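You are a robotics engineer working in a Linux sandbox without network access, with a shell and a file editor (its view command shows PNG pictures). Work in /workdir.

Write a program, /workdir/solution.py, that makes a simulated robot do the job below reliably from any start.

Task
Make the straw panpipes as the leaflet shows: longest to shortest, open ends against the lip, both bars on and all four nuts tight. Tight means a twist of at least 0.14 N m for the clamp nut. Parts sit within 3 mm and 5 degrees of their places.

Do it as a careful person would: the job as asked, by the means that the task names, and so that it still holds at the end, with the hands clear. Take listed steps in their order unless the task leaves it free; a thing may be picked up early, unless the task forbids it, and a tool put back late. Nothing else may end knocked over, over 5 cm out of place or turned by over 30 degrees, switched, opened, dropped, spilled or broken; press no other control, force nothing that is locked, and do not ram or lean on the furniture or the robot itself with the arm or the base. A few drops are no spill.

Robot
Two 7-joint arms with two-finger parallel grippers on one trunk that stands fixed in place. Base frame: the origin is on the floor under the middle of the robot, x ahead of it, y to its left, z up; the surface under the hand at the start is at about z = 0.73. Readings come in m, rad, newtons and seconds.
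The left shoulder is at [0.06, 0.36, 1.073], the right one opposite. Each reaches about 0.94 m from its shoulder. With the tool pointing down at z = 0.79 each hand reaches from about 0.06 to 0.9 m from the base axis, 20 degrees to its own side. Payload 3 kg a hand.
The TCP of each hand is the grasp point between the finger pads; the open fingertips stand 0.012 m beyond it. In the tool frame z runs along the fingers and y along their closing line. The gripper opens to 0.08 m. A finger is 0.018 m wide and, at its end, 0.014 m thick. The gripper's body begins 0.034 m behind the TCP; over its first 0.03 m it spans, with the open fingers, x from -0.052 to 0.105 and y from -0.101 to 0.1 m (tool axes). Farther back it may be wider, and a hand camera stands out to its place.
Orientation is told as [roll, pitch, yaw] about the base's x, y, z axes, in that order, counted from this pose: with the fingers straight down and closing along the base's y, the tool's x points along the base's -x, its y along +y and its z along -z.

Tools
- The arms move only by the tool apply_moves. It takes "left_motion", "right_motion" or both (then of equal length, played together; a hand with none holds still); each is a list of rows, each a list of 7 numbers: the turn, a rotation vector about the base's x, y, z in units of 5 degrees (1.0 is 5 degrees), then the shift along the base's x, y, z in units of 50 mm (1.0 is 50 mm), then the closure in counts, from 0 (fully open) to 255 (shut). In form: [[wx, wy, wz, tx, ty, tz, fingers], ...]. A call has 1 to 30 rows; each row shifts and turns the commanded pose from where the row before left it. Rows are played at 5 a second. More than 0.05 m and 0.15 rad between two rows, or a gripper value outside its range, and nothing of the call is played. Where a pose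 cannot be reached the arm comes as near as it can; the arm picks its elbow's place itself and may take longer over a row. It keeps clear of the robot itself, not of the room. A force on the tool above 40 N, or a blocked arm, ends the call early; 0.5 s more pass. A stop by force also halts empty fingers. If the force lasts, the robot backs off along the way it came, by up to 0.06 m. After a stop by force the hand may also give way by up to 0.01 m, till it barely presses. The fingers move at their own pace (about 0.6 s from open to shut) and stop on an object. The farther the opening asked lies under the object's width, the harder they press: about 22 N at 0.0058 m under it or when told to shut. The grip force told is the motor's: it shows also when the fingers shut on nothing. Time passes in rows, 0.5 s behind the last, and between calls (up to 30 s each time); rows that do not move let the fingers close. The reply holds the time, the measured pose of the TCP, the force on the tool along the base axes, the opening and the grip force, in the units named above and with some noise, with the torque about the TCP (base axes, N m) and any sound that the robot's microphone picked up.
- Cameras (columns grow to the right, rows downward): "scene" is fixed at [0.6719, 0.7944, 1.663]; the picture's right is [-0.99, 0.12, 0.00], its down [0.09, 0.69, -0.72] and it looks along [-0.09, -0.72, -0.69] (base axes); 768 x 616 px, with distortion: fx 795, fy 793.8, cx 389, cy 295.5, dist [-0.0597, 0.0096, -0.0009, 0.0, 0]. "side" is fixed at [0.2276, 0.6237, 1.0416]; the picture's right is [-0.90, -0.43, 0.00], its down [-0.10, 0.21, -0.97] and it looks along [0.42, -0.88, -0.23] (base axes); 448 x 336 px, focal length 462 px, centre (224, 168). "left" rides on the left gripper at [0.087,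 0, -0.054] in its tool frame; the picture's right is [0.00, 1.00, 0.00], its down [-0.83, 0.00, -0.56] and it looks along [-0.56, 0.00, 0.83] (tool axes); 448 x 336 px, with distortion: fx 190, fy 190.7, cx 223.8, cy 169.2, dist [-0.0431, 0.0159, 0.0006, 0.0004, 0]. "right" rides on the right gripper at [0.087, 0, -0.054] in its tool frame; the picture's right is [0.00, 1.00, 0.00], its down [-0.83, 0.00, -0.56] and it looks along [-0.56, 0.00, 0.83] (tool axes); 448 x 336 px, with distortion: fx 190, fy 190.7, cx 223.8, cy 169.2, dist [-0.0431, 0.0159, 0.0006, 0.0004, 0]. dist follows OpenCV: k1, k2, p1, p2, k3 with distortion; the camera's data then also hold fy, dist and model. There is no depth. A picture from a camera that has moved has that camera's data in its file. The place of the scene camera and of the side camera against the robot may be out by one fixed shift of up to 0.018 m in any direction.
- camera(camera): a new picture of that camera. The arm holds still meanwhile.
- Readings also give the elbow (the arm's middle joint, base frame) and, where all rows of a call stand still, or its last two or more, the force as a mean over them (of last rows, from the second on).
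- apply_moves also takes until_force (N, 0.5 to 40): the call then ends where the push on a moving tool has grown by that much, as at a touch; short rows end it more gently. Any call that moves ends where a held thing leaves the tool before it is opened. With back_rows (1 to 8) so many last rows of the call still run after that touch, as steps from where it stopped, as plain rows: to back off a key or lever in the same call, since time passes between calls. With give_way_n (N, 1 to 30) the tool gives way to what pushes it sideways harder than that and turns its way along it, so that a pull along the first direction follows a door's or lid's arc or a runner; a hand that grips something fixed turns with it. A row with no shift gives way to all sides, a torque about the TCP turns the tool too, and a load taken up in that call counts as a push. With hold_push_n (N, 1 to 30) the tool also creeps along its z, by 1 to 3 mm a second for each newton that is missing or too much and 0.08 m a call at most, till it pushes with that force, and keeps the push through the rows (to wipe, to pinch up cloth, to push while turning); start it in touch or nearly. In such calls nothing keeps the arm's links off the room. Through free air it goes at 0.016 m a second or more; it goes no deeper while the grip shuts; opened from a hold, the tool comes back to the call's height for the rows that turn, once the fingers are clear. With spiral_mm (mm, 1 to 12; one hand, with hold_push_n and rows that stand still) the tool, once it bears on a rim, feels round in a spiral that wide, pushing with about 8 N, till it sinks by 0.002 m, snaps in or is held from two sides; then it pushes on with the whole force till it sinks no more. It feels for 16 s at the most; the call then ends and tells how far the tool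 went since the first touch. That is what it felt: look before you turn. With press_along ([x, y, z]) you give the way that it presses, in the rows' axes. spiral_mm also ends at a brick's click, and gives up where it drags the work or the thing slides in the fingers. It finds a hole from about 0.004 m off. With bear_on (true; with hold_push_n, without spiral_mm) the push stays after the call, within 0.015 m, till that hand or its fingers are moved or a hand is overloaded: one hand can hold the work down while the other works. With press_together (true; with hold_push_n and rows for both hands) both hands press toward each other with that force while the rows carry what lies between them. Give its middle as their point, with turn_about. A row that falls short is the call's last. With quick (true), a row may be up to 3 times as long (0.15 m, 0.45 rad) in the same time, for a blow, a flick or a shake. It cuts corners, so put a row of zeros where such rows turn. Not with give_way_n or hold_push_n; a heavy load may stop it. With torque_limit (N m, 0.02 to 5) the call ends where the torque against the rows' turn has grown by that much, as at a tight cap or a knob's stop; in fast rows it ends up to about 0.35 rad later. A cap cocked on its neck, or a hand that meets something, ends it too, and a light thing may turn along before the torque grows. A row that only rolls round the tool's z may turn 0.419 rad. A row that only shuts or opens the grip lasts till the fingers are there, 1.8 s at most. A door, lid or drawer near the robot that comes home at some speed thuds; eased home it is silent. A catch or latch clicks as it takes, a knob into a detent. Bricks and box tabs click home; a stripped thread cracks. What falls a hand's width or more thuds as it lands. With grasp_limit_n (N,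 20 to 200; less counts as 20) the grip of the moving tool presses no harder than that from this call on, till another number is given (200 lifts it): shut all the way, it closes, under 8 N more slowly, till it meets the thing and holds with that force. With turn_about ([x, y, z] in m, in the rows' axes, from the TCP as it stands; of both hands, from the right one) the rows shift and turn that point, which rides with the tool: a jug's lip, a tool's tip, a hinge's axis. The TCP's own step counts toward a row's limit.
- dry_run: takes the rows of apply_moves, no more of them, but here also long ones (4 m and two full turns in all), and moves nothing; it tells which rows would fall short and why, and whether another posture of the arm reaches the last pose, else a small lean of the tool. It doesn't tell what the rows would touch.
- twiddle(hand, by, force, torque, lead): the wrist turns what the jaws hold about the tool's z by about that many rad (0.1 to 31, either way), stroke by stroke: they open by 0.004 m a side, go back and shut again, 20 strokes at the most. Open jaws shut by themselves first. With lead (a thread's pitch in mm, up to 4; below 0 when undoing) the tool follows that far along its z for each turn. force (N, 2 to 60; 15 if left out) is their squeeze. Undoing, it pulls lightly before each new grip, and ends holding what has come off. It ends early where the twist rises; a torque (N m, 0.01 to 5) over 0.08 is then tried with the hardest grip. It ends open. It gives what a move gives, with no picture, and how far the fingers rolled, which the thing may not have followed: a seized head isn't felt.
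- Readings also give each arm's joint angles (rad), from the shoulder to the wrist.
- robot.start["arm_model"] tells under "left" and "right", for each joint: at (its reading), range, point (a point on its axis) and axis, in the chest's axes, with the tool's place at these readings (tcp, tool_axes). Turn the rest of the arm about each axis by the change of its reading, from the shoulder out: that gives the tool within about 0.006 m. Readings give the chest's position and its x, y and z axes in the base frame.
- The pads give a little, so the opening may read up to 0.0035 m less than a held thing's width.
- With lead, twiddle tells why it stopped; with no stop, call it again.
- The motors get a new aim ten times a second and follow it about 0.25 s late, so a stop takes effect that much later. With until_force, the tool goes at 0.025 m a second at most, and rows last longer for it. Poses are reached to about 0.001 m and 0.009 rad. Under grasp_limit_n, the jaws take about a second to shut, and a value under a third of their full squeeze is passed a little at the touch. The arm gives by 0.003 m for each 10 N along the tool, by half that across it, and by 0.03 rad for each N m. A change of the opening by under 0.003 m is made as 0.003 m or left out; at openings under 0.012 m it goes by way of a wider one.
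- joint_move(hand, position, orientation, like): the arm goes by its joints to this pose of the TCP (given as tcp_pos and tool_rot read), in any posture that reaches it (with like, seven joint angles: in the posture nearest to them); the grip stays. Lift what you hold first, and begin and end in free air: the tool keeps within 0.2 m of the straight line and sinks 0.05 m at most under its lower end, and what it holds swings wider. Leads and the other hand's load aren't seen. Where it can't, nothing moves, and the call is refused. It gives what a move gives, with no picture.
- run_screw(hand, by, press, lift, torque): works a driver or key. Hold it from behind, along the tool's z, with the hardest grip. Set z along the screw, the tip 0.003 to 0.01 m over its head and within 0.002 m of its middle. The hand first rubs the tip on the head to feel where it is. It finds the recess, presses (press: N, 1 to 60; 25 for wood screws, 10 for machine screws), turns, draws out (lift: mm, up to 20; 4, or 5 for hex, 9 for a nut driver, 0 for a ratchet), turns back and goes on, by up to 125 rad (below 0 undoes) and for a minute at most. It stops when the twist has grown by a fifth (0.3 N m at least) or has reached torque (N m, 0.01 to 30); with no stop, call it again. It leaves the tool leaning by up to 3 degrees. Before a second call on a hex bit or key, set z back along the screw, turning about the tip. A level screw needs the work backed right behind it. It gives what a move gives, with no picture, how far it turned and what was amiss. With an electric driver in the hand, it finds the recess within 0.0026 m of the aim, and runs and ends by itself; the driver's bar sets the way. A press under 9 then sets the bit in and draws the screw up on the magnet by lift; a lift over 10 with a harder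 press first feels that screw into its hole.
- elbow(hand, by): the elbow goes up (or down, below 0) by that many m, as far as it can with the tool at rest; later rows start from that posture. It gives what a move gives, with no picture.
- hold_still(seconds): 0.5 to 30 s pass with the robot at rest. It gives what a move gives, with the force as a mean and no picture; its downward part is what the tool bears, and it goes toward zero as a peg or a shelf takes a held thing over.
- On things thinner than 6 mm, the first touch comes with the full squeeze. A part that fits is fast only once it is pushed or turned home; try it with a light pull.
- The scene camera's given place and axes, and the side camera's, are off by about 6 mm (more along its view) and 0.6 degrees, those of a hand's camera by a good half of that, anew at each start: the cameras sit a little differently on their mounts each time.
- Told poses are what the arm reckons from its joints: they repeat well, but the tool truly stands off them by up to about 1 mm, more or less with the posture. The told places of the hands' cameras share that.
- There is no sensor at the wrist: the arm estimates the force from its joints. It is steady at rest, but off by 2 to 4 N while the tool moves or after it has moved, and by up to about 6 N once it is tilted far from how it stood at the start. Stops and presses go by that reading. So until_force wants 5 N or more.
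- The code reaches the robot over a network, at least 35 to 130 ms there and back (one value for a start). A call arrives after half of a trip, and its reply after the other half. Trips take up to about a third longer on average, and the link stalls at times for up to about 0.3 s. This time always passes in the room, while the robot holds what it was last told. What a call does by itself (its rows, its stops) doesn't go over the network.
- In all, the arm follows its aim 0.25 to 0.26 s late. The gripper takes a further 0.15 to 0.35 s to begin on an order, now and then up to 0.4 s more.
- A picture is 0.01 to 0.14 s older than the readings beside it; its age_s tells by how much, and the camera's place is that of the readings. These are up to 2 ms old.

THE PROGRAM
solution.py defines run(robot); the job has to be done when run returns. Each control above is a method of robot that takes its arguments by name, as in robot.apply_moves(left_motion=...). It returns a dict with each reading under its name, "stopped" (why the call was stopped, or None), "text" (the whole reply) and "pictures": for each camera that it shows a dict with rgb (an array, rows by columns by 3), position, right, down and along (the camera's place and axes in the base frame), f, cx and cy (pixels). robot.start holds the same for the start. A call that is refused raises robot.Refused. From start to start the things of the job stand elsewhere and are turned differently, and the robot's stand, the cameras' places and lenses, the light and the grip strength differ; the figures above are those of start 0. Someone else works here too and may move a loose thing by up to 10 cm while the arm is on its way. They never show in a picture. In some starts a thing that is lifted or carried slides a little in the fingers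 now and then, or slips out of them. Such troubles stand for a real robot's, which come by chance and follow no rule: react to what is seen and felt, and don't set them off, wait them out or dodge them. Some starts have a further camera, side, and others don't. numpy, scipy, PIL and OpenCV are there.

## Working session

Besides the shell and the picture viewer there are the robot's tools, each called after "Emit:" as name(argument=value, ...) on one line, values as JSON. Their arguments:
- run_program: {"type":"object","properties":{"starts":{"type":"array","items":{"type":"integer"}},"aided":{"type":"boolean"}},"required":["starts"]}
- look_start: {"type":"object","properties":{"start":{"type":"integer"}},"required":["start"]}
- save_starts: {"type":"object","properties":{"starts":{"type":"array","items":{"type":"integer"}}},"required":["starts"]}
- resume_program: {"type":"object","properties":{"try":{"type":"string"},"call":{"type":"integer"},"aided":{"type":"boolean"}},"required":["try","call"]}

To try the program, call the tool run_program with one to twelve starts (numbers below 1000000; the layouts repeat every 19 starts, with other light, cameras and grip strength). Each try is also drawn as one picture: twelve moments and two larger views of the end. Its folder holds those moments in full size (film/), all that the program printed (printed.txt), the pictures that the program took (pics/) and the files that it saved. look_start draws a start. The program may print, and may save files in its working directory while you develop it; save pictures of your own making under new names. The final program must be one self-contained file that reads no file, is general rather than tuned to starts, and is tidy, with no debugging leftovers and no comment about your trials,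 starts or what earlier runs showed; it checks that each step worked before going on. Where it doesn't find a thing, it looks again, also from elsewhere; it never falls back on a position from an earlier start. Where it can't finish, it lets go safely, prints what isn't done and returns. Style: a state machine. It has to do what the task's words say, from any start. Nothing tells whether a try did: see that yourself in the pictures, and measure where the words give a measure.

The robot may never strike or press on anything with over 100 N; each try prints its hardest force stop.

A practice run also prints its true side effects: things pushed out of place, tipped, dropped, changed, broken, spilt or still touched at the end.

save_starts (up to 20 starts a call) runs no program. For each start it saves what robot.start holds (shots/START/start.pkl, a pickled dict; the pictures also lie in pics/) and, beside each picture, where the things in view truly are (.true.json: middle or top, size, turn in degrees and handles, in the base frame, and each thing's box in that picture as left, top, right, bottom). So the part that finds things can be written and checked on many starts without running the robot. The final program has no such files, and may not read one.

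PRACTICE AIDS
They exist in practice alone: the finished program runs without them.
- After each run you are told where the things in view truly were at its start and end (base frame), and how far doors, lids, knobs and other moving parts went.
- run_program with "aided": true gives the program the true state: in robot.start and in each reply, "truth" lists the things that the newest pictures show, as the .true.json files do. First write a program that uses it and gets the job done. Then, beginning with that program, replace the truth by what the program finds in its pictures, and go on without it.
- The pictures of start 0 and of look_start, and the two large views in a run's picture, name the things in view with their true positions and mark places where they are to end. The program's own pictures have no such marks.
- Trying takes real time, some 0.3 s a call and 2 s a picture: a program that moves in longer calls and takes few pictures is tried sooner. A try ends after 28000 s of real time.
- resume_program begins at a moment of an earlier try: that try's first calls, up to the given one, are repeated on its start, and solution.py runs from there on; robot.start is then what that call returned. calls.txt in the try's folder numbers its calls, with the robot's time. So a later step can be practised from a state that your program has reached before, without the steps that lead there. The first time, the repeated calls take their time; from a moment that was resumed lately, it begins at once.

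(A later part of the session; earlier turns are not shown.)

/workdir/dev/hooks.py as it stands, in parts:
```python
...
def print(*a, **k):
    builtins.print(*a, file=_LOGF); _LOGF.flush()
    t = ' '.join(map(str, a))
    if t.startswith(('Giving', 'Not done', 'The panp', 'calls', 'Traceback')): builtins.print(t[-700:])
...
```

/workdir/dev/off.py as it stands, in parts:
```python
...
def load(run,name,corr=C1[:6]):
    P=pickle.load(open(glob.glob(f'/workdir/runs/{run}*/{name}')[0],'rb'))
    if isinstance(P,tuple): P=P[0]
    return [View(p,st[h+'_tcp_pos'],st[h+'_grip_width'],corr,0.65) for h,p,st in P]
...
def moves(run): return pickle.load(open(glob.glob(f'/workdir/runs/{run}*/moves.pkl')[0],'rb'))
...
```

```bash
cd /workdir; cat src/a_base.py
```

```text
"""Builds the straw panpipes: eleven straws, two clamp bars and four nuts.

The job is a state machine (class Job). Its hub, `inspect`, looks at the frame and picks the first step that is
not done yet; every step goes back there, also when it went wrong. Lengths are in m, angles in rad.
Frame coordinates start at the middle of the row of letter labels; x runs along the straws, y to the longest one.
"""
from collections import Counter, namedtuple
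from itertools import chain, product

import cv2
import numpy as np
from scipy.ndimage import gaussian_filter1d, uniform_filter1d
from scipy.optimize import least_squares
from scipy.spatial.transform import Rotation

DEG = np.pi / 180
UP = np.array([0.0, 0.0, 1.0])
TABLE_Z = 0.73

# ---------------------------------------------------------------------------------------------- the kit

# Hue (degrees), half its range and the least saturation of each colour.
COLOURS = {"red": (1, 13, 0.58), "orange": (25, 9, 0.70), "yellow": (48, 10, 0.65), "green": (138, 35, 0.38),
           "blue": (211, 25, 0.42), "purple": (275, 27, 0.32), "pink": (-22, 20, 0.25)}
PAPER = {"red": (145, 48, 40), "orange": (169, 94, 39), "yellow": (168, 142, 49), "green": (53, 114, 66),
         "blue": (52, 85, 126), "purple": (105, 66, 129), "pink": (175, 99, 119)}  # the labels, with no colour cast
NOTES = ["red", "orange", "yellow", "green", "blue", "purple", "pink", "red", "orange", "yellow", "green"]
SLOT_Y = 0.12 - 0.024 * np.arange(11)
LABELS = np.c_[np.zeros(11), SLOT_Y, np.zeros(11)]
# The middle of the ink of the letters G, A, B, C, D, E and F sharp on their labels.
INK = np.array([[-0.12, 0.44, 0], [-0.27, 0.19, 0], [0.03, 0.56, 0], [0.08, 0.92, 0], [0.05, 0.58, 0],
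                [-0.08, 0.99, 0], [0.30, 0.66, 0]]) / 1000
LETTERS = LABELS + INK[np.arange(11) % 7]
PLATE = 0.006               # the labels lie this far over the table
LIP_X = 0.0153
LEAFLET_X, LEAFLET_HALF_WIDTH, LEAFLET_LEAN = 0.213, 0.24, 30 * DEG

STRAW_LENGTHS = [0.219, 0.195, 0.174, 0.164, 0.146, 0.130, 0.116, 0.109, 0.097, 0.087, 0.082]
STRAW_RADIUS, STRAW_BORE, PLUG = 0.006, 0.0053, 0.008
STRAW_Z = 0.012             # the axis of a straw that lies in its notches

# Studs in the order in which their nuts go on; each bar names its right and its left stud.
STUDS = np.array([[0.1732, 0.1476, 0], [0.0296, 0.1476, 0], [0.0747, -0.1476, 0], [0.0296, -0.1476, 0]])
STUD_NAMES = ["rear left", "front left", "rear right", "front right"]
BARS = {"white": (3, 1), "black": (2, 0)}
BAR_WIDTH, BAR_HEIGHT, BAR_END, BAR_HOLE = 0.016, 0.010, 0.011, 0.0039
BAR_Z = 0.028               # the top of a seated bar

NUT_RADIUS, KNOB, NUT_HOLE, COLLAR_RADIUS = 0.0102, 0.010, 0.0029, 0.0068
NUT_STAND = 0.009           # from the middle of a nut's red knob down to the foot of its brass collar
NUT_Z = 0.043               # the middle of the knob of a nut that has just caught the thread
THREAD_PITCH = 0.001
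FULL_TURN = 12 * np.pi      # from there, a nut meets the bar after six turns
FREE_TURN = 35.5            # so far it surely runs free
TIGHT = 0.14

# ---------------------------------------------------------------------------------------------- the robot

TOOL_DOWN = np.diag([-1.0, 1.0, -1.0])
CAMERA_PLACE = np.array([0.087, 0.0, -0.054])
CAMERA_TILT = 34.18 * DEG
CAMERA_AXES = np.array([[0, 1, 0], [-np.cos(CAMERA_TILT), 0, -np.sin(CAMERA_TILT)],
                        [-np.sin(CAMERA_TILT), 0, np.cos(CAMERA_TILT)]]).T
HAND_CORNERS = np.array([[0.03, 0.101, -0.034], [0.03, -0.101, -0.034], [-0.03, 0.101, -0.034],
                         [-0.03, -0.101, -0.034], [-0.052, 0, -0.034], [0.105, 0.02, -0.034], [0.105, -0.02, -0.034]])
WRIST_BACK, WRIST_ASIDE = 0.207, 0.088
ARM_FOLDED, ARM_LENGTH = 0.215, 0.712  # the least and the greatest distance from the shoulder to the wrist
FINGERTIP, FINGER_WIDTH = 0.012, 0.018
OPEN, SHUT = 0.08, 0.0
TRAVEL_Z = TABLE_Z + 0.09


class Hitch(Exception):
    """A step did not work out; the job looks again and has another try."""


class GiveUp(Exception):
    """The job cannot go on."""


# ---------------------------------------------------------------------------------------------- geometry

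def unit(v):
    return v / np.linalg.norm(v, axis=-1, keepdims=True)


def wrap(angle):
    return (angle + np.pi) % (2 * np.pi) - np.pi


def ramp(x, width):
    """A soft step from 0 to 1 round x = 0."""
    return np.clip(0.5 + x / width, 0, 1)


def direction(yaw, rise=0.0):
    return np.array([np.cos(yaw) * np.cos(rise), np.sin(yaw) * np.cos(rise), np.sin(rise)])


def bearing(v):
    return np.arctan2(v[1], v[0])


def spin(yaw):
    return Rotation.from_euler("z", yaw).as_matrix()


def tool_axes(pitch, yaw):
    """The tool's axes. A pitch below 0 points the fingers away from the camera's side."""
    return Rotation.from_euler("yz", [pitch, yaw]).as_matrix() @ TOOL_DOWN


def tip_drop(pitch):
    """How far the lowest edge of the fingertips lies under the TCP."""
    return FINGERTIP * np.cos(pitch) + FINGER_WIDTH / 2 * abs(np.sin(pitch))


def place(pose, points):
    """Base coordinates of points given in those of a pose (x, y, z, yaw)."""
    return np.asarray(points, float) @ spin(pose[3]).T + pose[:3]


def local(pose, points):
    return (np.asarray(points, float) - pose[:3]) @ spin(pose[3])


def grid(xs, ys, z=0.0):
    x, y = np.meshgrid(xs, ys, indexing="ij")
    return np.stack([x, y, np.full_like(x, z)], -1)


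def span(half, step):
    """Evenly spaced values from -half to half, with 0 among them."""
    count = int(round(half / step))
    return np.arange(-count, count + 1) * step


def box(image, rows, columns):
    return cv2.blur(image, (int(columns) // 2 * 2 + 1, int(rows) // 2 * 2 + 1), borderType=cv2.BORDER_CONSTANT)


def shifted(image, rows, columns):
    """At each place the value that lies so many rows and columns farther on."""
    matrix = np.float32([[1, 0, -columns], [0, 1, -rows]])
    return cv2.warpAffine(image, matrix, image.shape[::-1])


def tempered(pixels):
    """Misses in pixels, with the large ones made smaller so that a few stray points do not spoil a fit."""
    return pixels * np.sqrt(2 / (1 + np.sqrt(1 + (pixels / 0.3) ** 2)))


def longest_run(flags):
    """The first index, and the length, of the longest stretch of true values."""
    changes = np.flatnonzero(np.diff(np.r_[0, flags, 0]))
    return max(zip(changes[::2], changes[1::2] - changes[::2]), key=lambda run: run[1], default=(0, 0))


def peak(score):
    index = np.unravel_index(np.argmax(score), score.shape)
    return score[index], index


# ---------------------------------------------------------------------------------------------- pictures

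class View:
    """A picture of a hand's camera, with the camera's place and what the gripper hides."""

    def __init__(self, picture, tcp, opening, correction, wood, cast=1.0):
        self.rgb = (np.asarray(picture["rgb"]) / cast).astype(np.float32)
        self.wood = wood
        self.focal = np.array([picture["f"], picture.get("fy", picture["f"])])
        self.centre = np.array([picture["cx"], picture["cy"]])
        self.lens = np.array(picture.get("dist", np.zeros(5)), float)
        told = np.array([picture["right"], picture["down"], picture["along"]]).T
        self.tool = Rotation.from_matrix(told).as_matrix() @ CAMERA_AXES.T
        self.tcp = np.array(tcp, float)
        self.correct(correction)
        self.free = self._free_of_gripper(opening)
        self.hsv = cv2.cvtColor(cv2.GaussianBlur(self.rgb, (0, 0), 0.7) / 255, cv2.COLOR_RGB2HSV)

    def correct(self, correction):
        """Shifts and turns the camera on its mount by the six numbers of a calibration."""
        told = self.tool @ CAMERA_AXES
        self.eye = self.tcp + self.tool @ CAMERA_PLACE + told @ correction[:3]
        self.axes = told @ Rotation.from_rotvec(correction[3:]).as_matrix()

    def _free_of_gripper(self, opening):
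        free = np.ones(self.rgb.shape[:2], np.float32)
        pad = [(0.0, 0.012), (0.015, 0.012), (0.0, -0.011), (0.019, -0.011)]
        knuckle = [(0.007, -0.008), (0.019, -0.004), (0.012, -0.040), (0.035, -0.040)]
        for side in (1, -1):
            for part, half in ((pad, 0.0105), (knuckle, 0.013)):
                corners = np.array([(x, side * (opening / 2 + y), z) for y, z in part for x in (half, -half)])
                outline = self.project(corners @ self.tool.T + self.tcp).round().astype(np.int32)
                cv2.fillConvexPoly(free, cv2.convexHull(outline), 0)
        free[-22:] = 0
        return cv2.erode(free, np.ones((5, 5)), borderValue=0)

    def project(self, points):
        p = (np.asarray(points, float) - self.eye) @ self.axes
        x, y = (np.clip(p[..., i] / np.maximum(p[..., 2], 1e-4), -2, 2) for i in (0, 1))
        k1, k2, p1, p2, k3 = self.lens
        r2 = x * x + y * y
        radial = 1 + r2 * (k1 + r2 * (k2 + r2 * k3))
        bent = [x * radial + 2 * p1 * x * y + p2 * (r2 + 2 * x * x),
                y * radial + p1 * (r2 + 2 * y * y) + 2 * p2 * x * y]
        return np.stack(bent, -1) * self.focal + self.centre

    @staticmethod
    def at_pixels(image, pixels, smooth=cv2.INTER_LINEAR):
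        table = pixels.reshape(len(pixels), -1, 2).astype(np.float32)
        return cv2.remap(image, table, None, smooth).reshape(pixels.shape[:-1] + image.shape[2:])

    def at(self, image, points):
        """The values of an image of this view at points in the room; 0 outside of it."""
        return self.at_pixels(image, self.project(points))

    def sees(self, points):
        return self.at(self.free, points) > 0.99

    def likeness(self, colour):
        """For each pixel, from 0 to 1, how well it shows a colour."""
        hue, half, least = COLOURS[colour]
        h, s, v = cv2.split(self.hsv)
        fit = ramp(half - np.abs((h - hue + 180) % 360 - 180), 5) * ramp(v - 0.09, 0.04)
        if colour == "pink":
            fit *= ramp(0.66 - s, 0.08)
        if colour == "orange":  # the frame's wood has the same hue, but is paler or much darker
            least = self.wood + 0.1
            fit *= ramp(v - 0.2, 0.08)
        fit *= ramp(s - least, 0.08)
        return (fit * self.free).astype(np.float32)

    def edges(self, pixels, normals, reach):
        """Moves each pixel along its normal to the strongest step in colour; tells also where there is one."""
        steps = span(reach + 2, 0.25)
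        lines = pixels[:, None] + steps[None, :, None] * normals[:, None]
        beside = normals[:, None, ::-1] * [1, -1]
        profile = np.mean([self.at_pixels(self.rgb, lines + k * beside, cv2.INTER_CUBIC) for k in (-1, 0, 1)], 0)
        slope = 4 * gaussian_filter1d(profile, 3, axis=1, order=1)
        grey = slope.mean(-1)
        strength = np.sqrt(((slope - grey[..., None]) ** 2).sum(-1) + 0.3 * grey ** 2)
        best = 8 + np.argmax(strength[:, 8:-8], 1)
        before, top, after = (strength[np.arange(len(best)), best + k] for k in (-1, 0, 1))
        found = (top >= before) & (top >= after) & (top > 1.5) & (self.at_pixels(self.free, lines).min(1) > 0)
        offset = steps[best] + 0.125 * (before - after) / np.minimum(before - 2 * top + after, -1e-9)
        return pixels + np.where(found, offset, 0)[:, None] * normals, found


def fit_outline(views, outline, guess, trust, reaches=(4, 2.5, 1.5)):
    """Fits a model to the edges in some views.

    outline(values, eye) gives points on the model's edges and the edges' directions; trust is how far each value
    may be off the guess. Returns the values and the share of the visible points that lie on an edge."""
    guess, trust = np.array(guess, float), np.array(trust, float)
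    values = guess
    for reach in reaches:
        matches, visible = [], 0
        for view in views:
            points, tangents = outline(values, view.eye)
            pixels = view.project(points)
            normals = unit(view.project(points + 1e-4 * tangents) - pixels)[:, ::-1] * [1, -1]
            edges, found = view.edges(pixels, normals, reach)
            matches.append((view, edges, normals, found))
            visible += view.sees(points).sum()

        def misses(scaled):
            model = guess + scaled * trust
            off = [((view.project(outline(model, view.eye)[0]) - edges) * normals).sum(1)[found]
                   for view, edges, normals, found in matches]
            return np.r_[tempered(np.concatenate(off)), 0.6 * scaled]

        result = least_squares(misses, (values - guess) / trust, max_nfev=20)
        values = guess + result.x * trust
    return values, (np.abs(result.fun[:-len(guess)]) < tempered(0.8)).sum() / max(visible, 1)


def best_shift(views, outline, guess, shifts):
    """The guess, moved by that one of the shifts which puts its outline on the strongest edges."""
    score = 0.0
    for view in views:
        soft = cv2.GaussianBlur(np.log(view.rgb + 15), (0, 0), 1.0)
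        slopes = [np.gradient(soft, axis=axis) * view.free[..., None] for axis in (1, 0)]
        points, tangents = outline(guess, view.eye)
        runs = unit(view.project(points + 1e-4 * tangents) - view.project(points))
        for point, run in zip(points, runs):
            strength = np.sqrt(np.linalg.norm(slopes[0] * run[1] - slopes[1] * run[0], axis=-1)).astype(np.float32)
            score = score + view.at(strength, point + shifts)
    return np.r_[guess[:3] + shifts[peak(score)[1]], guess[3:]]


def best_strip(maps, rate, angles):
    """Turns top-down maps through some angles and rates them, rows along the strip.

    Returns the best score, its place in pixels from the maps' middle, and the angle."""
    shape = np.array(maps[0].shape)
    size = int(np.hypot(*shape)) // 2 * 2 + 1
    best = (-np.inf, None, None)
    for angle in angles:
        turn = spin(angle)[:2, :2]
        matrix = np.c_[turn, (shape - 1) / 2 - turn @ [size // 2, size // 2]][::-1][:, [1, 0, 2]]
        turned = [cv2.warpAffine(m, matrix, (size, size), flags=cv2.INTER_LINEAR | cv2.WARP_INVERSE_MAP) for m in maps]
        score, index = peak(rate(*turned))
        if score > best[0]:
            best = (score, turn @ (np.array(index) - size // 2), angle)
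    return best


# ---------------------------------------------------------------------------------------------- the frame

def match_labels(view, guess, reach, turn):
    """The pose, within reach and turn of a guess, at which the labels' colours fit best; and their number."""
    step = 0.001 if reach < 0.03 else 0.002
    xs, ys = span(reach + 0.025, step), span(reach + 0.13, step)
    images = {colour: view.likeness(colour) for colour in COLOURS}
    best = (0.0, guess)
    for yaw in guess[3] + span(turn, 2 * DEG):
        pose = np.r_[guess[:3], yaw]
        pixels = view.project(place(pose, grid(xs, ys)))
        fits = {}
        for colour, image in images.items():
            flat = view.at_pixels(image, pixels)
            fits[colour] = box(flat, 0.017 / step, 0.017 / step) - shifted(box(flat, 0.008 / step, 0.017 / step),
                                                                           -0.016 / step, 0)
        score = sum(shifted(fits[colour], 0, y / step) for colour, y in zip(NOTES, SLOT_Y))
        score[np.abs(xs) > reach] = 0
        score[:, np.abs(ys) > reach] = 0
        top, (i, j) = peak(score)
        if top > best[0]:
            best = (top, np.r_[place(pose, [xs[i], ys[j], 0]), yaw])
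    return best[1], best[0]


def find_letters(view, pose):
    """The numbers of the labels whose letters can be made out near a pose, and the pixels of those letters."""
    patch = grid(span(0.0075, 0.0003), span(0.0075, 0.0003))
    square, circle = np.abs(patch).max(-1), np.linalg.norm(patch, axis=-1)
    border = (square > 0.0064) & (circle < 0.0092)
    window = np.clip((0.0075 - square) / 0.001, 0, 1) * np.clip((0.0092 - circle) / 0.001, 0, 1)
    shading = np.dstack([np.ones_like(square), 100 * patch[..., :2]])
    numbers, pixels = [], []
    for number, letter in enumerate(LETTERS):
        middle = letter
        for _ in range(4):
            points = place(pose, middle + patch)
            if not view.sees(points).all():
                break
            colours = view.at_pixels(view.rgb, view.project(points), cv2.INTER_CUBIC)
            paper = np.median(colours[border], 0)
            light = colours @ paper / (paper @ paper + 1e-6)
            ink = 1 - light / np.maximum(shading @ np.linalg.lstsq(shading[border], light[border], rcond=None)[0], 0.1)
            darkest = np.percentile(ink, 95)
            if darkest < 0.1 or light[border].std() > 0.22:
                break
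            weight = np.clip(ink - 0.2 * darkest, 0, None) * window
            middle = middle + np.tensordot(weight, patch, 2) / weight.sum()
        else:
            if np.linalg.norm(middle - letter) < 0.003:
                numbers.append(number)
                pixels.append(view.project(place(pose, middle)))
    return numbers, np.reshape(pixels, (-1, 2))


def locate_frame(view, guess, reach=0.015, loose=False):
    """The frame's pose near a guess, with the numbers and pixels of its letters; None if too few are seen.

    The guess's yaw is taken as nearly right, unless it is called loose."""
    pose, count = match_labels(view, guess, reach, 0.0)
    if count < 1.5:
        return None
    for _ in range(2):
        numbers, pixels = find_letters(view, pose)
        if len(numbers) < 3:
            return None

        def misses(v):
            off = view.project(place(np.r_[v[:2], pose[2], v[2]], LETTERS[numbers])) - pixels
            return np.r_[off.ravel(), 0.3 * wrap(v[2] - guess[3]) / (0.1 if loose else 0.002)]

        fit = least_squares(misses, pose[[0, 1, 3]], loss="cauchy", f_scale=0.4, x_scale=1e-3)
        pose = np.r_[fit.x[:2], pose[2], fit.x[2]]
    if np.median(np.abs(fit.fun)) > 1.5:
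        return None
    return pose, numbers, pixels


def calibrate(sightings, pose):
    """The camera's correction and the frame's pose that agree best with letters seen from several sides."""
    def misses(v):
        off = []
        for view, numbers, pixels in sightings:
            view.correct(v[:6])
            off.append((view.project(place(v[6:], LETTERS[numbers])) - pixels).ravel())
        known = np.r_[v[:3] / 0.004, v[3:6] / 0.006, (v[8] - TABLE_Z - PLATE) / 0.0003]
        return np.concatenate(off + [0.5 * known])

    fit = least_squares(misses, np.r_[np.zeros(6), pose], loss="soft_l1", f_scale=0.5, x_scale=1e-3)
    return fit.x[:6], fit.x[6:], np.median(np.abs(fit.fun))


def colour_cast(sightings, pose):
    """The factors by which red, green and blue come out too strong, to judge by the paper round the letters."""
    patch = grid(span(0.007, 0.0035), span(0.007, 0.0035))
    margin = patch[(np.abs(patch).max(-1) > 0.006) & (np.linalg.norm(patch, axis=-1) < 0.009)]
    excess = np.log([(np.median(view.at(view.rgb, place(pose, LABELS[number] + margin)), 0) + 1) / PAPER[NOTES[number]]
                     for view, numbers, _ in sightings for number in numbers])
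    return np.exp(np.median(excess - excess.mean(1, keepdims=True), 0))


def frame_yaw(view, pose):
    """The frame's yaw, from the direction of the straight edges on it; the labels need not be in view."""
    cells = grid(np.arange(-0.012, 0.19, 0.0007), span(0.165, 0.0007), STRAW_Z + 0.004)
    points = place(pose, cells)
    near = np.linalg.norm((points - view.eye)[..., :2], axis=-1) < 0.25
    usable = view.sees(points) & near & (cells[..., 0] < 0.12 + cells[..., 1] / 3)
    usable = cv2.erode(usable.astype(np.uint8), np.ones((7, 7))) > 0
    flat = cv2.GaussianBlur(np.sqrt(view.at(view.rgb, points)), (0, 0), 1)
    rows, columns = np.nonzero(usable)
    along, across = (np.gradient(flat, axis=axis)[usable] for axis in (0, 1))
    turns = span(9 * DEG, 0.15 * DEG)
    sharpness = np.zeros(len(turns))
    for n, turn in enumerate(turns):
        for slope, lines in ((along, rows + turn * columns), (across, columns - turn * rows)):
            bins = (lines + 100.5).astype(int)
            sharpness[n] += sum((np.bincount(bins, slope[:, c]) ** 2).sum() for c in range(3))
    return pose[3] + turns[np.argmax(gaussian_filter1d(sharpness, 2))]
```

```bash
cd /workdir; cat src/b_parts.py; cat dev/hooks.py
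```

```text
def top_down(view, z, step):
    """Points on a level plane round the place that a view looks at."""
    ahead = view.axes[:, 2]
    middle = view.eye + ahead * (z - view.eye[2]) / ahead[2]
    half = 1.15 * (view.eye[2] - z)
    return middle + grid(span(half, step), span(half, step)), middle


# ---------------------------------------------------------------------------------------------- straws
# A straw is given by five numbers: the middle of its open end, and the yaw and rise of the way to its plug.

def seat_of_straw(frame, number):
    return np.r_[place(frame, [LIP_X, SLOT_Y[number], STRAW_Z]), frame[3], 0.0]


def point_on(rod, distance):
    return rod[:3] + np.multiply.outer(distance, direction(*rod[3:]))


def facing(straw, eye):
    """The direction of a straw's axis, and the one square to it in which the straw faces an eye."""
    axis, toward = direction(*straw[3:]), eye - straw[:3]
    return axis, unit(toward - axis * (toward @ axis))


def crest_lines(straw, eye, distances, offsets):
    """Points along the side of a straw that faces an eye, in lines that lie some offsets to its left and right."""
    axis, front = facing(straw, eye)
    return (point_on(straw, distances) + STRAW_RADIUS * front)[:, None] + np.outer(offsets, np.cross(axis, front))


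def spot_straw(view, number, allowed):
    """Searches a whole view for a straw, where allowed(view, points, colour) lets it. Gives its rough pose."""
    step, length = 0.002, STRAW_LENGTHS[number] - PLUG
    points, middle = top_down(view, TABLE_Z + 0.016, step)
    colour = view.likeness(NOTES[number])
    flat = view.at(colour, points) * allowed(view, points, NOTES[number])
    cut_off = np.maximum(flat, ~view.sees(points))

    def rate(body, beyond):
        core, cap = box(body, length / step, 3), box(beyond, 7, 3)
        ends = sum(shifted(cap, side * (length / 2 + 0.017) / step, 0) for side in (1, -1))
        return core - 0.4 * (shifted(core, 0, 8) + shifted(core, 0, -8)) - 0.4 * ends

    score, offset, yaw = best_strip([flat, cut_off], rate, np.arange(0, 180, 2.5) * DEG)
    if score < 0.62:
        return None
    cells = grid(span(0.45 * length, 0.001), span(0.012, 0.001))
    points = place(np.r_[middle + np.r_[offset * step, 0], yaw], cells).reshape(-1, 3)
    weights = view.at(colour, points)
    centre = np.average(points, 0, weights)
    yaw = bearing(np.linalg.eigh(np.cov(points[:, :2].T, aweights=weights))[1][:, 1])
    ends = []
    for turn in (yaw, yaw + np.pi):
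        beyond = length / 2 + span(0.03, 0.001)
        lines = place(np.r_[centre, turn], grid(beyond, [-0.013, -0.002, 0.002, 0.013]))
        body = view.at(colour, lines) * allowed(view, lines, NOTES[number])
        last = np.argmax(np.cumsum(body[:, 1:3].mean(1) - 0.5)[:-12])
        pale = uniform_filter1d(view.at(view.rgb, lines).min(-1), 3, axis=0)[last + 2:last + 11]
        plug = (pale[:, 1:3].mean(1) / (pale[:, [0, 3]].max(1) + 10)).max()
        ends.append((plug, np.r_[centre + beyond[last] * direction(turn), wrap(turn + np.pi), 0.0]))
    return min(ends, key=lambda end: end[0])[1]


def straw_outline(length):
    distances = np.arange(0.005, length - PLUG - 0.004, 0.003)

    def outline(straw, eye):
        axis, front = facing(straw, eye)
        lean, side = STRAW_RADIUS / ((eye - straw[:3]) @ front), np.cross(axis, front)
        sides = [point_on(straw, distances) + STRAW_RADIUS * (lean * front + k * np.sqrt(1 - lean ** 2) * side)
                 for k in (1, -1)]
        return np.vstack(sides), np.tile(axis, (2 * len(distances), 1))

    return outline


def rim_outline(straw, eye):
    """The arc at which a straw's open end is seen to end and, if one can look into it, the near edge of its bore."""
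    axis, front = facing(straw, eye)
    toward, angles = eye - straw[:3], span(60 * DEG, 15 * DEG)
    radial = np.outer(np.cos(angles), front) + np.outer(np.sin(angles), np.cross(axis, front))
    radii = [-STRAW_RADIUS, STRAW_BORE] if toward @ axis < -0.1 * toward @ front else [STRAW_RADIUS]
    return straw[:3] + np.vstack([r * radial for r in radii]), np.tile(np.cross(axis, radial), (len(radii), 1))


def with_open_end(view, straw, number, reach):
    """The straw, shifted along itself to where a view shows the rim of its open end; None if it shows none."""
    distances = np.arange(-reach - 0.012, reach + 0.03, 0.00025)
    axis, front = facing(straw, view.eye)
    toward, lines = view.eye - straw[:3], crest_lines(straw, view.eye, distances, span(0.003, 0.0015))
    first, length = longest_run(uniform_filter1d(view.at(view.likeness(NOTES[number]), lines).mean(1), 7) > 0.3)
    if length < 32 or first < 8 or distances[first] > reach:
        return None
    mouth = 2 * STRAW_RADIUS * max(-(toward @ axis), 0) / (toward @ front)
    near = distances[first] + mouth / 2 + span(mouth / 2 + 0.0015, 0.00025)
    return best_shift([view], rim_outline, straw, np.outer(near, axis))


def measure_straw(views, rough, number):
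    """A straw's pose from a view from beside it and, last, one from over it; None if it is not there."""
    length = STRAW_LENGTHS[number]
    colours = [view.likeness(NOTES[number]) for view in views]
    sideways, heights = span(0.03, 0.0005), np.arange(0.004, 0.055, 0.0005) + TABLE_Z - rough[2]
    section = grid(sideways, heights)[..., [2, 0, 1]]
    stations = []
    for distance in np.linspace(0.022, min(length - 0.025, 0.13), 4):
        points = place(rough, section + np.multiply.outer(distance + span(0.006, 0.003), [1, 0, 0])[:, None, None])
        agreement = 1.0
        for view, colour in zip(views, colours):
            profile = view.at(colour, points).mean(0)
            ridge = 2 * uniform_filter1d(profile, 23, axis=0) - 1.7 * uniform_filter1d(profile, 47, axis=0)
            agreement = agreement * np.maximum(ridge + uniform_filter1d(profile, 31, axis=0), 0)
        score, index = peak(agreement)
        if score > 0.5:
            stations.append(np.r_[distance, points[2][index]])
    if len(stations) < 2:
        return None
    stations = np.array(stations)
    slope, start = np.polyfit(stations[:, 0], stations[:, 1:], 1)
    straw = with_open_end(views[-1], np.r_[start, bearing(slope), np.arcsin(unit(slope)[2])], number, 0.025)
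    if straw is None:
        return None
    straw, share = fit_outline(views, straw_outline(length), straw, [0.003, 0.003, 0.003, 0.04, 0.08])
    straw[2] = max(straw[2], TABLE_Z + STRAW_RADIUS)
    return with_open_end(views[-1], straw, number, 0.008) if share > 0.5 else None


def measure_held_straw(view, expected, number):
    """The pose of the straw in the fingers, which may have slid since it was gripped."""
    straw = with_open_end(view, expected, number, 0.025)
    if straw is None:
        return None
    straw, share = fit_outline([view], straw_outline(0.04), straw, [0.001, 0.001, 0.0005, 0.01, 0.02])
    return with_open_end(view, straw, number, 0.01) if share > 0.4 else None


def shows_bore(view, straw):
    """Whether a view looks into the coloured bore of the held straw, and not at its grey plug."""
    mouth = view.at(view.rgb, crest_lines(straw, view.eye, [-0.005, -0.004, -0.003], [-0.002, 0.002])).mean((0, 1))
    return np.ptp(mouth) > 0.35 * mouth.max()


def straw_is_laid(view, frame, number):
    """Whether a straw lies in its notches; no bar may cover it."""
    seat, length = seat_of_straw(frame, number), STRAW_LENGTHS[number]
    axis = point_on(seat, np.arange(0.025, length - PLUG, 0.002))
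    seen = view.sees(axis)
    if seen.sum() < 10 or view.at(view.likeness(NOTES[number]), axis[seen]).mean() < 0.55:
        return False
    straw, share = fit_outline([view], straw_outline(length), seat, [1e-4, 0.002, 1e-5, 0.02, 1e-4], (3, 1.5))
    ends = local(frame, point_on(straw, np.array([0.0, length])))
    return share > 0.4 and np.abs(ends[:, 1] - SLOT_Y[number]).max() < 0.0028


def gap_to_lip(view, frame, number):
    """How far from the lip a laid straw's colour begins: under 0 if on top of it, 6 mm if out of sight."""
    seat = seat_of_straw(frame, number)
    front = unit((view.eye - seat[:3]) @ spin(frame[3]) * [0, 1, 1])
    gaps = np.arange(-0.003, 0.05, 0.0001)
    crest = grid(gaps, span(0.003, 0.001)) + STRAW_RADIUS * front
    colours = view.at_pixels(view.rgb, view.project(place(seat, crest)), cv2.INTER_CUBIC).mean(1)
    colours -= colours.mean(1, keepdims=True)
    own = colours[gaps > 0.03].mean(0)
    strength = gaussian_filter1d(colours @ own / (own @ own + 1), 4)[gaps < 0.018]
    if strength[:10].min() > 0.7:
        return -0.005
    return gaps[np.argmax(np.gradient(strength))] if strength[10:].max() > 0.55 else 0.006


# ---------------------------------------------------------------------------------------------- bars
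# A bar is given by five numbers: the middle of the top of one hole, and the yaw and rise of the way to the other.

def hole_distance(name):
    right, left = STUDS[list(BARS[name])]
    return np.linalg.norm(left - right)


def seat_of_bar(frame, name):
    right, left = place(frame, STUDS[list(BARS[name])] + BAR_Z * UP)
    return np.r_[right, bearing(left - right), 0.0]


def bar_maps(view, points, name):
    """How bright (for the black bar: how dark) and how grey a view is at some points."""
    rgb = view.at(view.rgb, points)
    shade = np.log(rgb.min(-1) + 10) if name == "white" else -np.log(rgb.max(-1) + 10)
    grey = ramp(0.3 - np.ptp(rgb, axis=-1) / (rgb.max(-1) + 10), 0.12) * view.sees(points)
    return [shade.astype(np.float32), grey.astype(np.float32)]


def bar_ridge(shade, grey):
    """From 0 to 1, how much each place of maps with 2 mm pixels looks like the middle of a bar along the rows."""
    core, flank = box(shade, 9, 5), box(shade, 9, 1)
    left, right = (core - np.minimum(shifted(flank, 0, 6 * k), shifted(flank, 0, 9 * k)) for k in (1, -1))
    return np.clip(np.minimum(left, right) / 0.25, 0, 1) * box(grey, 9, 5)


def spot_bar(view, name, allowed):
    """Searches a whole view for a bar. Gives its rough pose, from the hole that lies more to the right."""
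    step, length = 0.002, hole_distance(name) + 2 * BAR_END
    points, middle = top_down(view, TABLE_Z + 0.023, step)
    shade, grey = bar_maps(view, points, name)

    def rate(*maps):
        ridge = bar_ridge(*maps)
        return box(ridge, length / step, 3) + 0.05 * box(ridge, length / step + 10, 7)

    score, offset, yaw = best_strip([shade, grey * allowed(points)], rate, np.arange(0, 180, 1.5) * DEG)
    if score < 0.5:
        return None
    return np.r_[middle + np.r_[offset * step, 0] - hole_distance(name) / 2 * direction(yaw), yaw, 0.0]


def bar_outline(length, flat=True):
    """The edges of a bar's first end, of its sides over some length and, if it lies flat, of its first hole."""
    width, height = (BAR_WIDTH, BAR_HEIGHT) if flat else (BAR_HEIGHT, BAR_WIDTH)
    distances = np.arange(-0.007, length, 0.006)
    angles = np.arange(16 if flat else 0) * np.pi / 8

    def outline(bar, eye):
        along, across = direction(*bar[3:]), direction(bar[3] + np.pi / 2)
        radial = np.outer(np.cos(angles), along) + np.outer(np.sin(angles), across)
        points, tangents = [bar[:3] + BAR_HOLE * radial], [np.roll(radial, -4, 0)]
        edges = [(point_on(bar, -BAR_END) + np.outer(span(0.3 * width, 0.1 * width), across), across, -along)]
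        edges += [(point_on(bar, distances) + side * width / 2, along, side) for side in (across, -across)]
        for edge, tangent, outward in edges:
            face_is_seen = (eye - edge[0]) @ outward > 0
            points += [edge, edge + face_is_seen * height * np.cross(across, along)]
            tangents.append(np.tile(tangent, (2 * len(edge), 1)))
        return np.vstack(points), np.vstack(tangents)

    return outline


def measure_bar(views, rough):
    """A bar's pose from views over its first end, whether it lies flat or on its side; None if it is not there."""
    shifts = grid(span(0.02, 0.001), span(0.013, 0.001)) @ spin(rough[3]).T
    fits, trust = [], [0.003, 0.003, 0.004, 0.05, 0.06]
    for flat in (True, False):
        heights = np.arange(TABLE_Z + (BAR_HEIGHT if flat else BAR_WIDTH), TABLE_Z + 0.06, 0.001) - rough[2]
        bar = best_shift(views, bar_outline(0.03, flat), rough, np.array([shifts + z * UP for z in heights]))
        for length in (0.05, 0.1, 0.16):
            bar, share = fit_outline(views, bar_outline(length, flat), bar, trust, (2.5, 1.5))
        fits.append((bar, share))
    bar, share = max(fits, key=lambda fit: fit[1])
    return bar if share > 0.6 else None


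def measure_held_bar(view, expected):
    """The pose of the bar in the fingers, which may have slid since it was gripped."""
    shifts = grid(span(0.015, 0.00025), span(0.012, 0.001))[..., [0, 2, 1]] @ spin(expected[3]).T
    fits = [fit_outline([view], bar_outline(0.2), guess, [0.002, 0.002, 0.003, 0.01, 0.04], (3, 2, 1.5))
            for guess in (expected, best_shift([view], bar_outline(0.05), expected, shifts))]
    bar, share = max(fits, key=lambda fit: fit[1])
    return bar if share > 0.55 else None


def bar_is_on(view, frame, name):
    """Whether a bar lies all along where its studs put it."""
    cells = grid(np.arange(0.01, hole_distance(name) - 0.01, 0.002), span(0.024, 0.002))
    points = place(seat_of_bar(frame, name), cells)
    ridge = bar_ridge(*bar_maps(view, points, name))[:, 11:14].max(1)[view.sees(points[:, 12])]
    return len(ridge) > 60 and min(third.mean() for third in np.array_split(ridge, 3)) > 0.4


# ---------------------------------------------------------------------------------------------- nuts
# A nut is given by five numbers: the middle of its knob, and the turn about x and y from the vertical to its axis.

def nut_axis(nut):
    return Rotation.from_rotvec([nut[3], nut[4], 0]).apply(UP)


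def nut_tilt(nut):
    """0 for a nut that stands on its collar, a quarter turn for one on its rim, a half turn if it is upside down."""
    return np.arccos(np.clip(nut_axis(nut)[2], -1, 1))


def nut_drop(tilt):
    """How far the lowest point of a nut lies under the middle of its knob."""
    upright, aslant = np.cos(tilt), abs(np.sin(tilt))
    return max(KNOB / 2 * abs(upright) + NUT_RADIUS * aslant, NUT_STAND * upright + COLLAR_RADIUS * aslant)


def spot_nuts(view, allowed):
    """The rough places of the nuts in a view, where allowed(view, points, colour) lets them be."""
    points, _ = top_down(view, TABLE_Z + 0.013, 0.002)
    red, free = view.at(view.likeness("red"), points), allowed(view, points, "red")
    score = (box(red * free, 7, 7) - 1.2 * box(red, 21, 21) - 1.5 * box(red, 51, 51)) * free
    score *= box(view.sees(points).astype(np.float32), 15, 15) > 0.9
    tops = (score > 0.15) & (score == cv2.dilate(score, np.ones((11, 11))))
    return list(points[tops])


def red_of_nut(view, nut):
    """A stencil round a nut's middle: 1 where a view would show its red, -1 beside that and on its hole or collar."""
    angles = np.arange(24) * np.pi / 12
    circle, turn = np.c_[np.cos(angles), np.sin(angles), 0 * angles], Rotation.from_rotvec([nut[3], nut[4], 0])
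    from_above = nut_axis(nut) @ (view.eye - nut[:3]) > 0
    layers = [(NUT_RADIUS + 0.003, NUT_STAND, -NUT_STAND, -1), (0.95 * NUT_RADIUS, KNOB / 2, -KNOB / 2, 1),
              (NUT_HOLE, KNOB / 2, KNOB / 2, -1) if from_above else (COLLAR_RADIUS, -KNOB / 2, -NUT_STAND, -1)]
    half = int(0.018 * view.focal[0] / ((nut[:3] - view.eye) @ view.axes[:, 2]))
    stencil = np.zeros((2 * half + 1, 2 * half + 1), np.float32)
    for radius, top, foot, weight in layers:
        rims = nut[:3] + turn.apply(np.vstack([radius * circle + top * UP, radius * circle + foot * UP]))
        pixels = (view.project(rims) - view.project(nut[:3]) + half) * 16
        cv2.fillConvexPoly(stencil, cv2.convexHull(pixels.round().astype(np.int32)), weight, shift=4)
    return stencil / (stencil > 0).sum()


def red_without_holes(view):
    red, light = view.likeness("red"), view.hsv[..., 2]
    around = cv2.morphologyEx(red * light, cv2.MORPH_CLOSE, np.ones((15, 15)))
    return red * ramp(light / (around + 0.01) - 0.7, 0.2)


def nut_outline(nut, eye):
    toward = eye - nut[:3]
    axis = nut_axis(nut)
    front = unit(toward - axis * (toward @ axis))
    side = np.cross(axis, front)
    angles = (np.arange(20) + 0.5) * np.pi / 10
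    radial = np.outer(np.cos(angles), front) + np.outer(np.sin(angles), side)
    round_about = np.cross(axis, radial)
    faces = np.where(radial @ toward > NUT_RADIUS, -0.5, 0.5)
    points = [NUT_RADIUS * radial + KNOB * np.outer(faces, axis), NUT_RADIUS * np.array([side, -side]),
              NUT_HOLE * radial[::2] + KNOB / 2 * axis]
    return nut[:3] + np.vstack(points), np.vstack([round_about, [axis, axis], round_about[::2]])


def measure_nut(views, rough):
    """A nut's pose from two or more views; None if there is none near the rough place."""
    heights = TABLE_Z + np.arange(0.004, 0.065, 0.001)
    sight = (rough - views[0].eye) / (rough - views[0].eye)[2]
    points = grid(span(0.02, 0.001), span(0.02, 0.001)) + (rough + np.outer(heights - rough[2], sight))[:, None, None]
    sights, fits = [(view, red_without_holes(view), view.project(points)) for view in views], []
    for tilt, count in ((0, 1), (20, 6), (45, 12), (70, 12), (90, 24), (120, 12), (150, 8), (180, 1)):
        buried = heights < TABLE_Z + nut_drop(tilt * DEG) - 0.002
        for yaw in np.arange(count) * 2 * np.pi / count:
            lean = tilt * DEG * direction(yaw)[:2]
            match = np.mean([view.at_pixels(cv2.filter2D(red, -1, red_of_nut(view, np.r_[rough, lean])), pixels)
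                             for view, red, pixels in sights], 0)
            score, index = peak(match - buried[:, None, None])
            fits.append((score, np.r_[points[index], lean]))
    best, nut = max(fits, key=lambda fit: fit[0])
    if best < 0.62:
        return None
    if nut_tilt(nut) < 30 * DEG or fits[0][0] > best - 0.03:
        nut, share = fit_outline(views, nut_outline, fits[0][1], [0.003, 0.003, 0.003, 0.25, 0.25])
        return nut if share > 0.5 else None
    return nut


def measure_held_nut(view, offset, pitch):
    """How far the nut in the fingers lies off an offset in the tool's axes; None if it has slid or tipped."""
    axis = view.tool @ tool_axes(pitch, 0)[2]
    lean = np.cross(UP, axis)
    expected = np.r_[view.tcp + view.tool @ offset, lean[:2] / np.sinc(np.arccos(axis[2]) / np.pi)]
    nut, share = fit_outline([view], nut_outline, expected, [0.001, 0.001, 0.0001, 0.03, 0.03])
    shift = (nut - expected)[:3] @ view.tool * [1, 0, 1]
    return shift if share > 0.5 and np.linalg.norm(shift) < 0.002 and nut_axis(nut) @ axis > np.cos(7 * DEG) else None


# ======== DEV HOOKS (not part of the final program) ========
import pickle, time, traceback, os
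np.set_printoptions(precision=4, suppress=True, linewidth=200)
DEV = dict(calls=0, views=[], truth=None, snaps={}, t=0, moves=[], state=None)
import builtins
_LOGF = open('log.txt', 'w')
def print(*a, **k):
    builtins.print(*a, file=_LOGF); _LOGF.flush()
    t = ' '.join(map(str, a))
    if t.startswith(('Giving', 'Not done', 'The panp', 'calls', 'Traceback')): builtins.print(t[-700:])
class _Robot:
    def __init__(s, r): s.r = r; s.start = r.start; s.Refused = r.Refused
    def __getattr__(s, k):
        f = getattr(s.r, k)
        def call(**a):
            o = f(**a); DEV['calls'] += 1
            if 't' in o: DEV['t'] = o['t']
            if o.get('truth'): DEV['truth'] = o['truth']
            j = DEV.get('job')
            if j and j.arm and k != 'camera':
                n = j.arm.name; DEV['moves'].append((DEV['calls'], DEV['state'], n, j.arm.pose.copy(), j.arm.opening, {q: o.get(n + '_' + q) for q in ('tcp_pos', 'tool_rot', 'contact_force', 'torque', 'grip_width', 'joint angles')}, o.get('stopped'), np.array(a.get(n + '_motion', [[0] * 7])).sum(0), o.get('truth')))
            if o.get('stopped'): print('   STOP', DEV['calls'], o['stopped'][:110])
            for l in o['text'].split('\n'):
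                if 'sound' in l or 'heard' in l: print('   SOUND', DEV['calls'], l[:150])
            return o
        return call
_look = Arm.look
def look(s):
    pic = s.robot.camera(camera=s.name)["pictures"][s.name]
    a = (dict(pic), s.tcp, float(s.read("grip_width")), s.correction.copy(), s.wood)
    v = View(*a, s.cast); v.n = DEV['calls']
    b = dict(pic); b.pop('rgb'); DEV['views'].append((DEV['calls'], s.name, b, *a[1:], DEV['job'].frame if DEV['job'].frame is None else DEV['job'].frame.copy(), DEV['state'], DEV['job'].part, DEV['truth'], s.reply.get(s.name + '_torque'), s.reply.get(s.name + "_contact_force"), s.cast.copy()))
    return v
Arm.look = look
def _fmt(o):
    if isinstance(o, np.ndarray): return str(np.round(o * 1000, 1).tolist())
    if isinstance(o, (tuple, list)): return '(' + ' '.join(_fmt(x) for x in o) + ')'
    if isinstance(o, (float, np.floating)): return '%.1f' % (o * 1000)
    return str(o)
def _logged(name):
    f = globals()[name]
    def g(*a, **k):
        o = f(*a, **k); print('    ', DEV['calls'], name, _fmt(o)[:150]); return o
    globals()[name] = g
for _n in LOG: _logged(_n)
_see = Job.see_nut_on_stud
def _see2(s, stud):
    o = _see(s, stud); print('    ', DEV['calls'], 'nut on stud, off', _fmt(o[:3] - s.nut_on_stud(stud)[:3]), _fmt(o[3:]), 'turned', s.turned[stud]); return o
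Job.see_nut_on_stud = _see2
def _state(name):
    f = getattr(Job, name)
    def g(s):
        DEV['state'] = name
        d = {k: v for k, v in s.__dict__.items() if k not in ('arms', 'arm', 'overviews', 'find_frame')}
        DEV['snaps'][DEV['calls']] = pickle.dumps((name, d, [{k: v for k, v in a.__dict__.items() if k not in ('robot', 'reply')} for a in s.arms], s.arm and s.arm.name))
        print('[%d t=%.0f] %s %s %s' % (DEV['calls'], DEV['t'], name, s.part, s.arm and s.arm.name), _fmt(s.frame) if name in ('fetch_straw', 'fetch_bar', 'fetch_nut', 'finish', 'square_frame') else '')
        if name in ('seat_straw', 'finish', 'fetch_bar', 'fetch_nut'): print('     gaps', _fmt(np.array(s.gaps)))
        if name in STOP_AT and (STOP_AT[name] is None or STOP_AT[name] == s.part): return None
        return f(s)
    g.__name__ = name; setattr(Job, name, g)
for _n in 'find_frame inspect recover draw_frame_in square_frame finish fetch_straw set_straw_aside lay_straw seat_straw fetch_bar set_bar_aside roll_bar_over lay_bar fetch_nut set_nut_aside start_nut check_nut run_nut_down tighten_nut'.split():
    if hasattr(Job, _n): _state(_n)
def run(robot):
    r = _Robot(robot)
    try:
        if RESUME:
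            R = min(RESUME, key=lambda x: abs(x[2] - robot.start['t']))
            name, d, arms, cur = pickle.loads(pickle.load(open(R[0], 'rb'))[R[1]])
            DEV['calls'] = R[1]
            st = dict(pickle.load(open('/workdir/shots/0/start.pkl', 'rb'))); st0 = dict(st); st.update(r.hold_still(seconds=0.5)); r.start = st
            j = Job(r); j.__dict__.update(d)
            for a, x in zip(j.arms, arms):
                a.__dict__.update(x)
                if a.name == cur: j.arm = a
            j.find_frame = getattr(j, name); r.start = st0
        else: j = Job(r)
        DEV['job'] = j
        j.__dict__.setdefault('put_aside', [])
        j.run()
    except Exception: traceback.print_exc(); print(traceback.format_exc())
    finally:
        pickle.dump(DEV['views'], open('views.pkl', 'wb')); pickle.dump(DEV['snaps'], open('snaps.pkl', 'wb')); pickle.dump(DEV['moves'], open('moves.pkl', 'wb'))
        print('calls', DEV['calls'], 't', DEV['t'], 'cpu %.0f' % time.process_time())
```

```bash
cd /workdir; ls runs/048_start103; cat dev/off.py | head -60; python3 - <<'E'
import pickle,numpy as np
np.set_printoptions(precision=2,suppress=True,linewidth=200)
m=pickle.load(open('runs/048_start103/moves.pkl','rb'))
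last=None
for c,st,n,pose,op,r,stop,rows,tr in m:
    if n!='left': continue
    j=np.array(r['joint angles'])
    if last is None or np.abs(j-last).max()>0.5:
        print(c,st,n,np.r_[pose[:3],np.degrees(pose[3:])],j,stop and stop[:40]); last=j
E
```

```text
calls.txt
film
film.png
log.txt
moves.pkl
pics
printed.txt
snaps.pkl
solution.py
views.pkl
import pickle,glob,numpy as np,cv2,sys,time
for f in sorted(glob.glob('/workdir/src/[a-c]_*.py')): exec(open(f).read())
np.set_printoptions(precision=4,suppress=True,linewidth=170)
C1=np.load('/workdir/dev/c1.npy')
def load(run,name,corr=C1[:6]):
    P=pickle.load(open(glob.glob(f'/workdir/runs/{run}*/{name}')[0],'rb'))
    if isinstance(P,tuple): P=P[0]
    return [View(p,st[h+'_tcp_pos'],st[h+'_grip_width'],corr,0.65) for h,p,st in P]
def gam(m,g=0.7): return (255*(np.clip(m,0,255)/255.)**g).astype(np.uint8)
def save(m,n='/tmp/m.png'): cv2.imwrite(n,np.ascontiguousarray(m[...,::-1]) if m.ndim==3 else m)
def tile(ims,n):
    ims=list(ims)
    while len(ims)%n: ims.append(ims[0]*0)
    return np.vstack([np.hstack(ims[i:i+n]) for i in range(0,len(ims),n)])
PAL={'red':(255,0,0),'orange':(255,140,0),'yellow':(255,255,0),'green':(0,255,0),'blue':(0,120,255),'purple':(170,0,255),'pink':(255,150,200)}
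def likes(v):
    m=np.zeros_like(v.rgb)
    for c in COLOURS: m+=v.likeness(c)[...,None]*PAL[c]
    m[v.free<0.5]=gam(v.rgb)[v.free<0.5]*0.7+30
    return np.clip(m,0,255).astype(np.uint8)
def startview(n,h):
    s=pickle.load(open(f'/workdir/shots/{n}/start.pkl','rb'))
    return View(s['pictures'][h],s[h+'_tcp_pos'],0.08,np.zeros(6),0.6)
def views(run):
    d=glob.glob(f'/workdir/runs/{run}*')[0]
    R=pickle.load(open(d+'/views.pkl','rb'))
    F=sorted((f for f in glob.glob(d+'/pics/*.png') if '/000_' not in f),key=lambda f:int(f.split('/')[-1].split('_')[0]))
    out={}
    for i,r in enumerate(R):
        out[r[0]]=(r,F[len(F)-len(R)+i] if len(F)>=len(R) else None)
    class L:
        keys=list(out)
        def info(s,n): return out[n][0][1],out[n][0][8],out[n][0][9]
        def sel(s,state,part=None): return [n for n in out if out[n][0][8]==state and (part is None or out[n][0][9]==part)]
        def __getitem__(s,n):
            r,f=out[n]; p=dict(r[2])
            p['rgb']=cv2.imdecode(p.pop('png'),1) if 'png' in p else cv2.imread(f)[...,::-1]
            v=View(p,*r[3:7],r[13] if len(r)>13 else 1.0); v.frame,v.state,v.part,v.truth,v.torque,v.force=r[7:13]; v.n=n; v.arm=r[1]; v.opening=r[4]
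            return v
    return L()
def show(v,pts=None,f=2,col=(0,255,255),label=True):
    m=cv2.resize(gam(v.rgb),None,fx=f,fy=f,interpolation=cv2.INTER_CUBIC)
    if pts is not None:
        for p in v.project(np.reshape(pts,(-1,3))): cv2.circle(m,(int(round((p[0]+.5)*f-.5)),int(round((p[1]+.5)*f-.5))),1,col,-1)
    if label and hasattr(v,'n'): cv2.putText(m,f'{v.n} {v.state} {v.part}',(5,m.shape[0]-6),0,0.5,(255,255,0),1)
    return m
import os
if os.path.exists('/tmp/m.png'): os.remove('/tmp/m.png')
def crop(v,p,pts=None,r=30,f=5):
    c=v.project(p).round().astype(int); m=show(v,pts,f,label=False); m=np.pad(m,((r*f,r*f),(r*f,r*f),(0,0)))
    return m[c[1]*f:(c[1]+2*r)*f,c[0]*f:(c[0]+2*r)*f]
def moves(run): return pickle.load(open(glob.glob(f'/workdir/runs/{run}*/moves.pkl')[0],'rb'))
def pmoves(run,a,b):
    for c,st,n,p,o,r,stp,rows,tr in moves(run):
        if a<=c<=b: print(c,st,n[0],p.round(3),'err',((r['tcp_pos']-p[:3])*1000).round(1),(wrap(np.array(r['tool_rot'])-[0,p[3],p[4]])*1000).round(),'F',np.round(r['contact_force'],1),'Tz %.2f w %.1f'%(r['torque'][2],r['grip_width']*1000),'STOP' if stp else '')
1 find_frame left [0.42 0.52 0.98 0.   0.  ] [-0.15 -0.34 -0.28  2.68 -0.13  0.79 -0.32] None
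57 fetch_straw left [ 0.56 -0.2   0.91 20.   -0.02] [0.65 1.09 0.28 0.78 0.   1.54 0.81] None
59 fetch_straw left [ 0.51 -0.29  0.82  0.   19.98] [ 0.91  1.14  0.11  0.91 -0.12  1.1   1.36] None
61 fetch_straw left [  0.53  -0.27   0.82   0.   -90.02] [ 0.75  1.18  0.37  0.89 -0.38  1.13 -0.51] None
63 fetch_straw left [   0.59   -0.24    0.82   10.   -140.02] [ 0.72  1.24  0.39  0.77 -0.59  1.22 -1.37] None
65 fetch_straw left [  0.59  -0.05   0.82   0.   -90.02] [ 0.31  0.76  0.4   1.69 -0.39  0.78 -0.68] None
67 fetch_straw left [  0.58  -0.07   0.82   0.   -20.02] [ 0.54  0.72  0.17  1.68 -0.17  0.75  0.44] None
69 fetch_straw left [ 0.61 -0.21  0.82  0.   -0.02] [ 0.75  1.18  0.1   0.82 -0.1   1.14  0.84] None
71 fetch_straw left [   0.35   -0.06    0.91    0.   -110.11] [ 0.35  0.15  0.6   2.36 -0.13  0.66 -0.87] None
80 lay_straw left [ 0.66 -0.11  0.82  0.   -0.15] [ 0.65  1.02  0.03  1.13 -0.02  0.99  0.67] None
86 inspect left [0.42 0.52 0.98 0.   0.  ] [-0.04 -0.36 -0.39  2.68 -0.19  0.8  -0.27] None
96 fetch_straw left [   0.7     0.2     0.91    0.   -180.15] [ 0.31  0.5  -0.07  1.79  0.04  0.85 -2.92] None
105 lay_straw left [ 0.66 -0.14  0.82  0.    0.03] [ 0.97  1.17 -0.52  0.97  0.54  1.12  0.48] None
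107 recover left [  0.39  -0.15   0.82   0.   -70.31] [ 1.36  0.6  -0.36  1.98  0.35  0.63 -0.45] None
111 inspect left [0.42 0.52 0.98 0.   0.  ] [ 0.55 -0.58 -0.99  2.65 -0.61  0.93  0.03] None
186 fetch_straw left [   0.67    0.28    0.91   -5.   -180.25] [ 2.22 -0.96 -1.87  1.84 -0.95  1.24 -2.46] None
195 lay_straw left [ 0.66 -0.18  0.82 -5.    0.03] [ 2.86 -1.7  -1.57  1.43 -1.7   1.47 -0.  ] None
228 recover left [0.42 0.52 0.98 0.   0.  ] [ 1.02 -1.42 -1.26  2.56 -1.23  1.61  0.47] None
```

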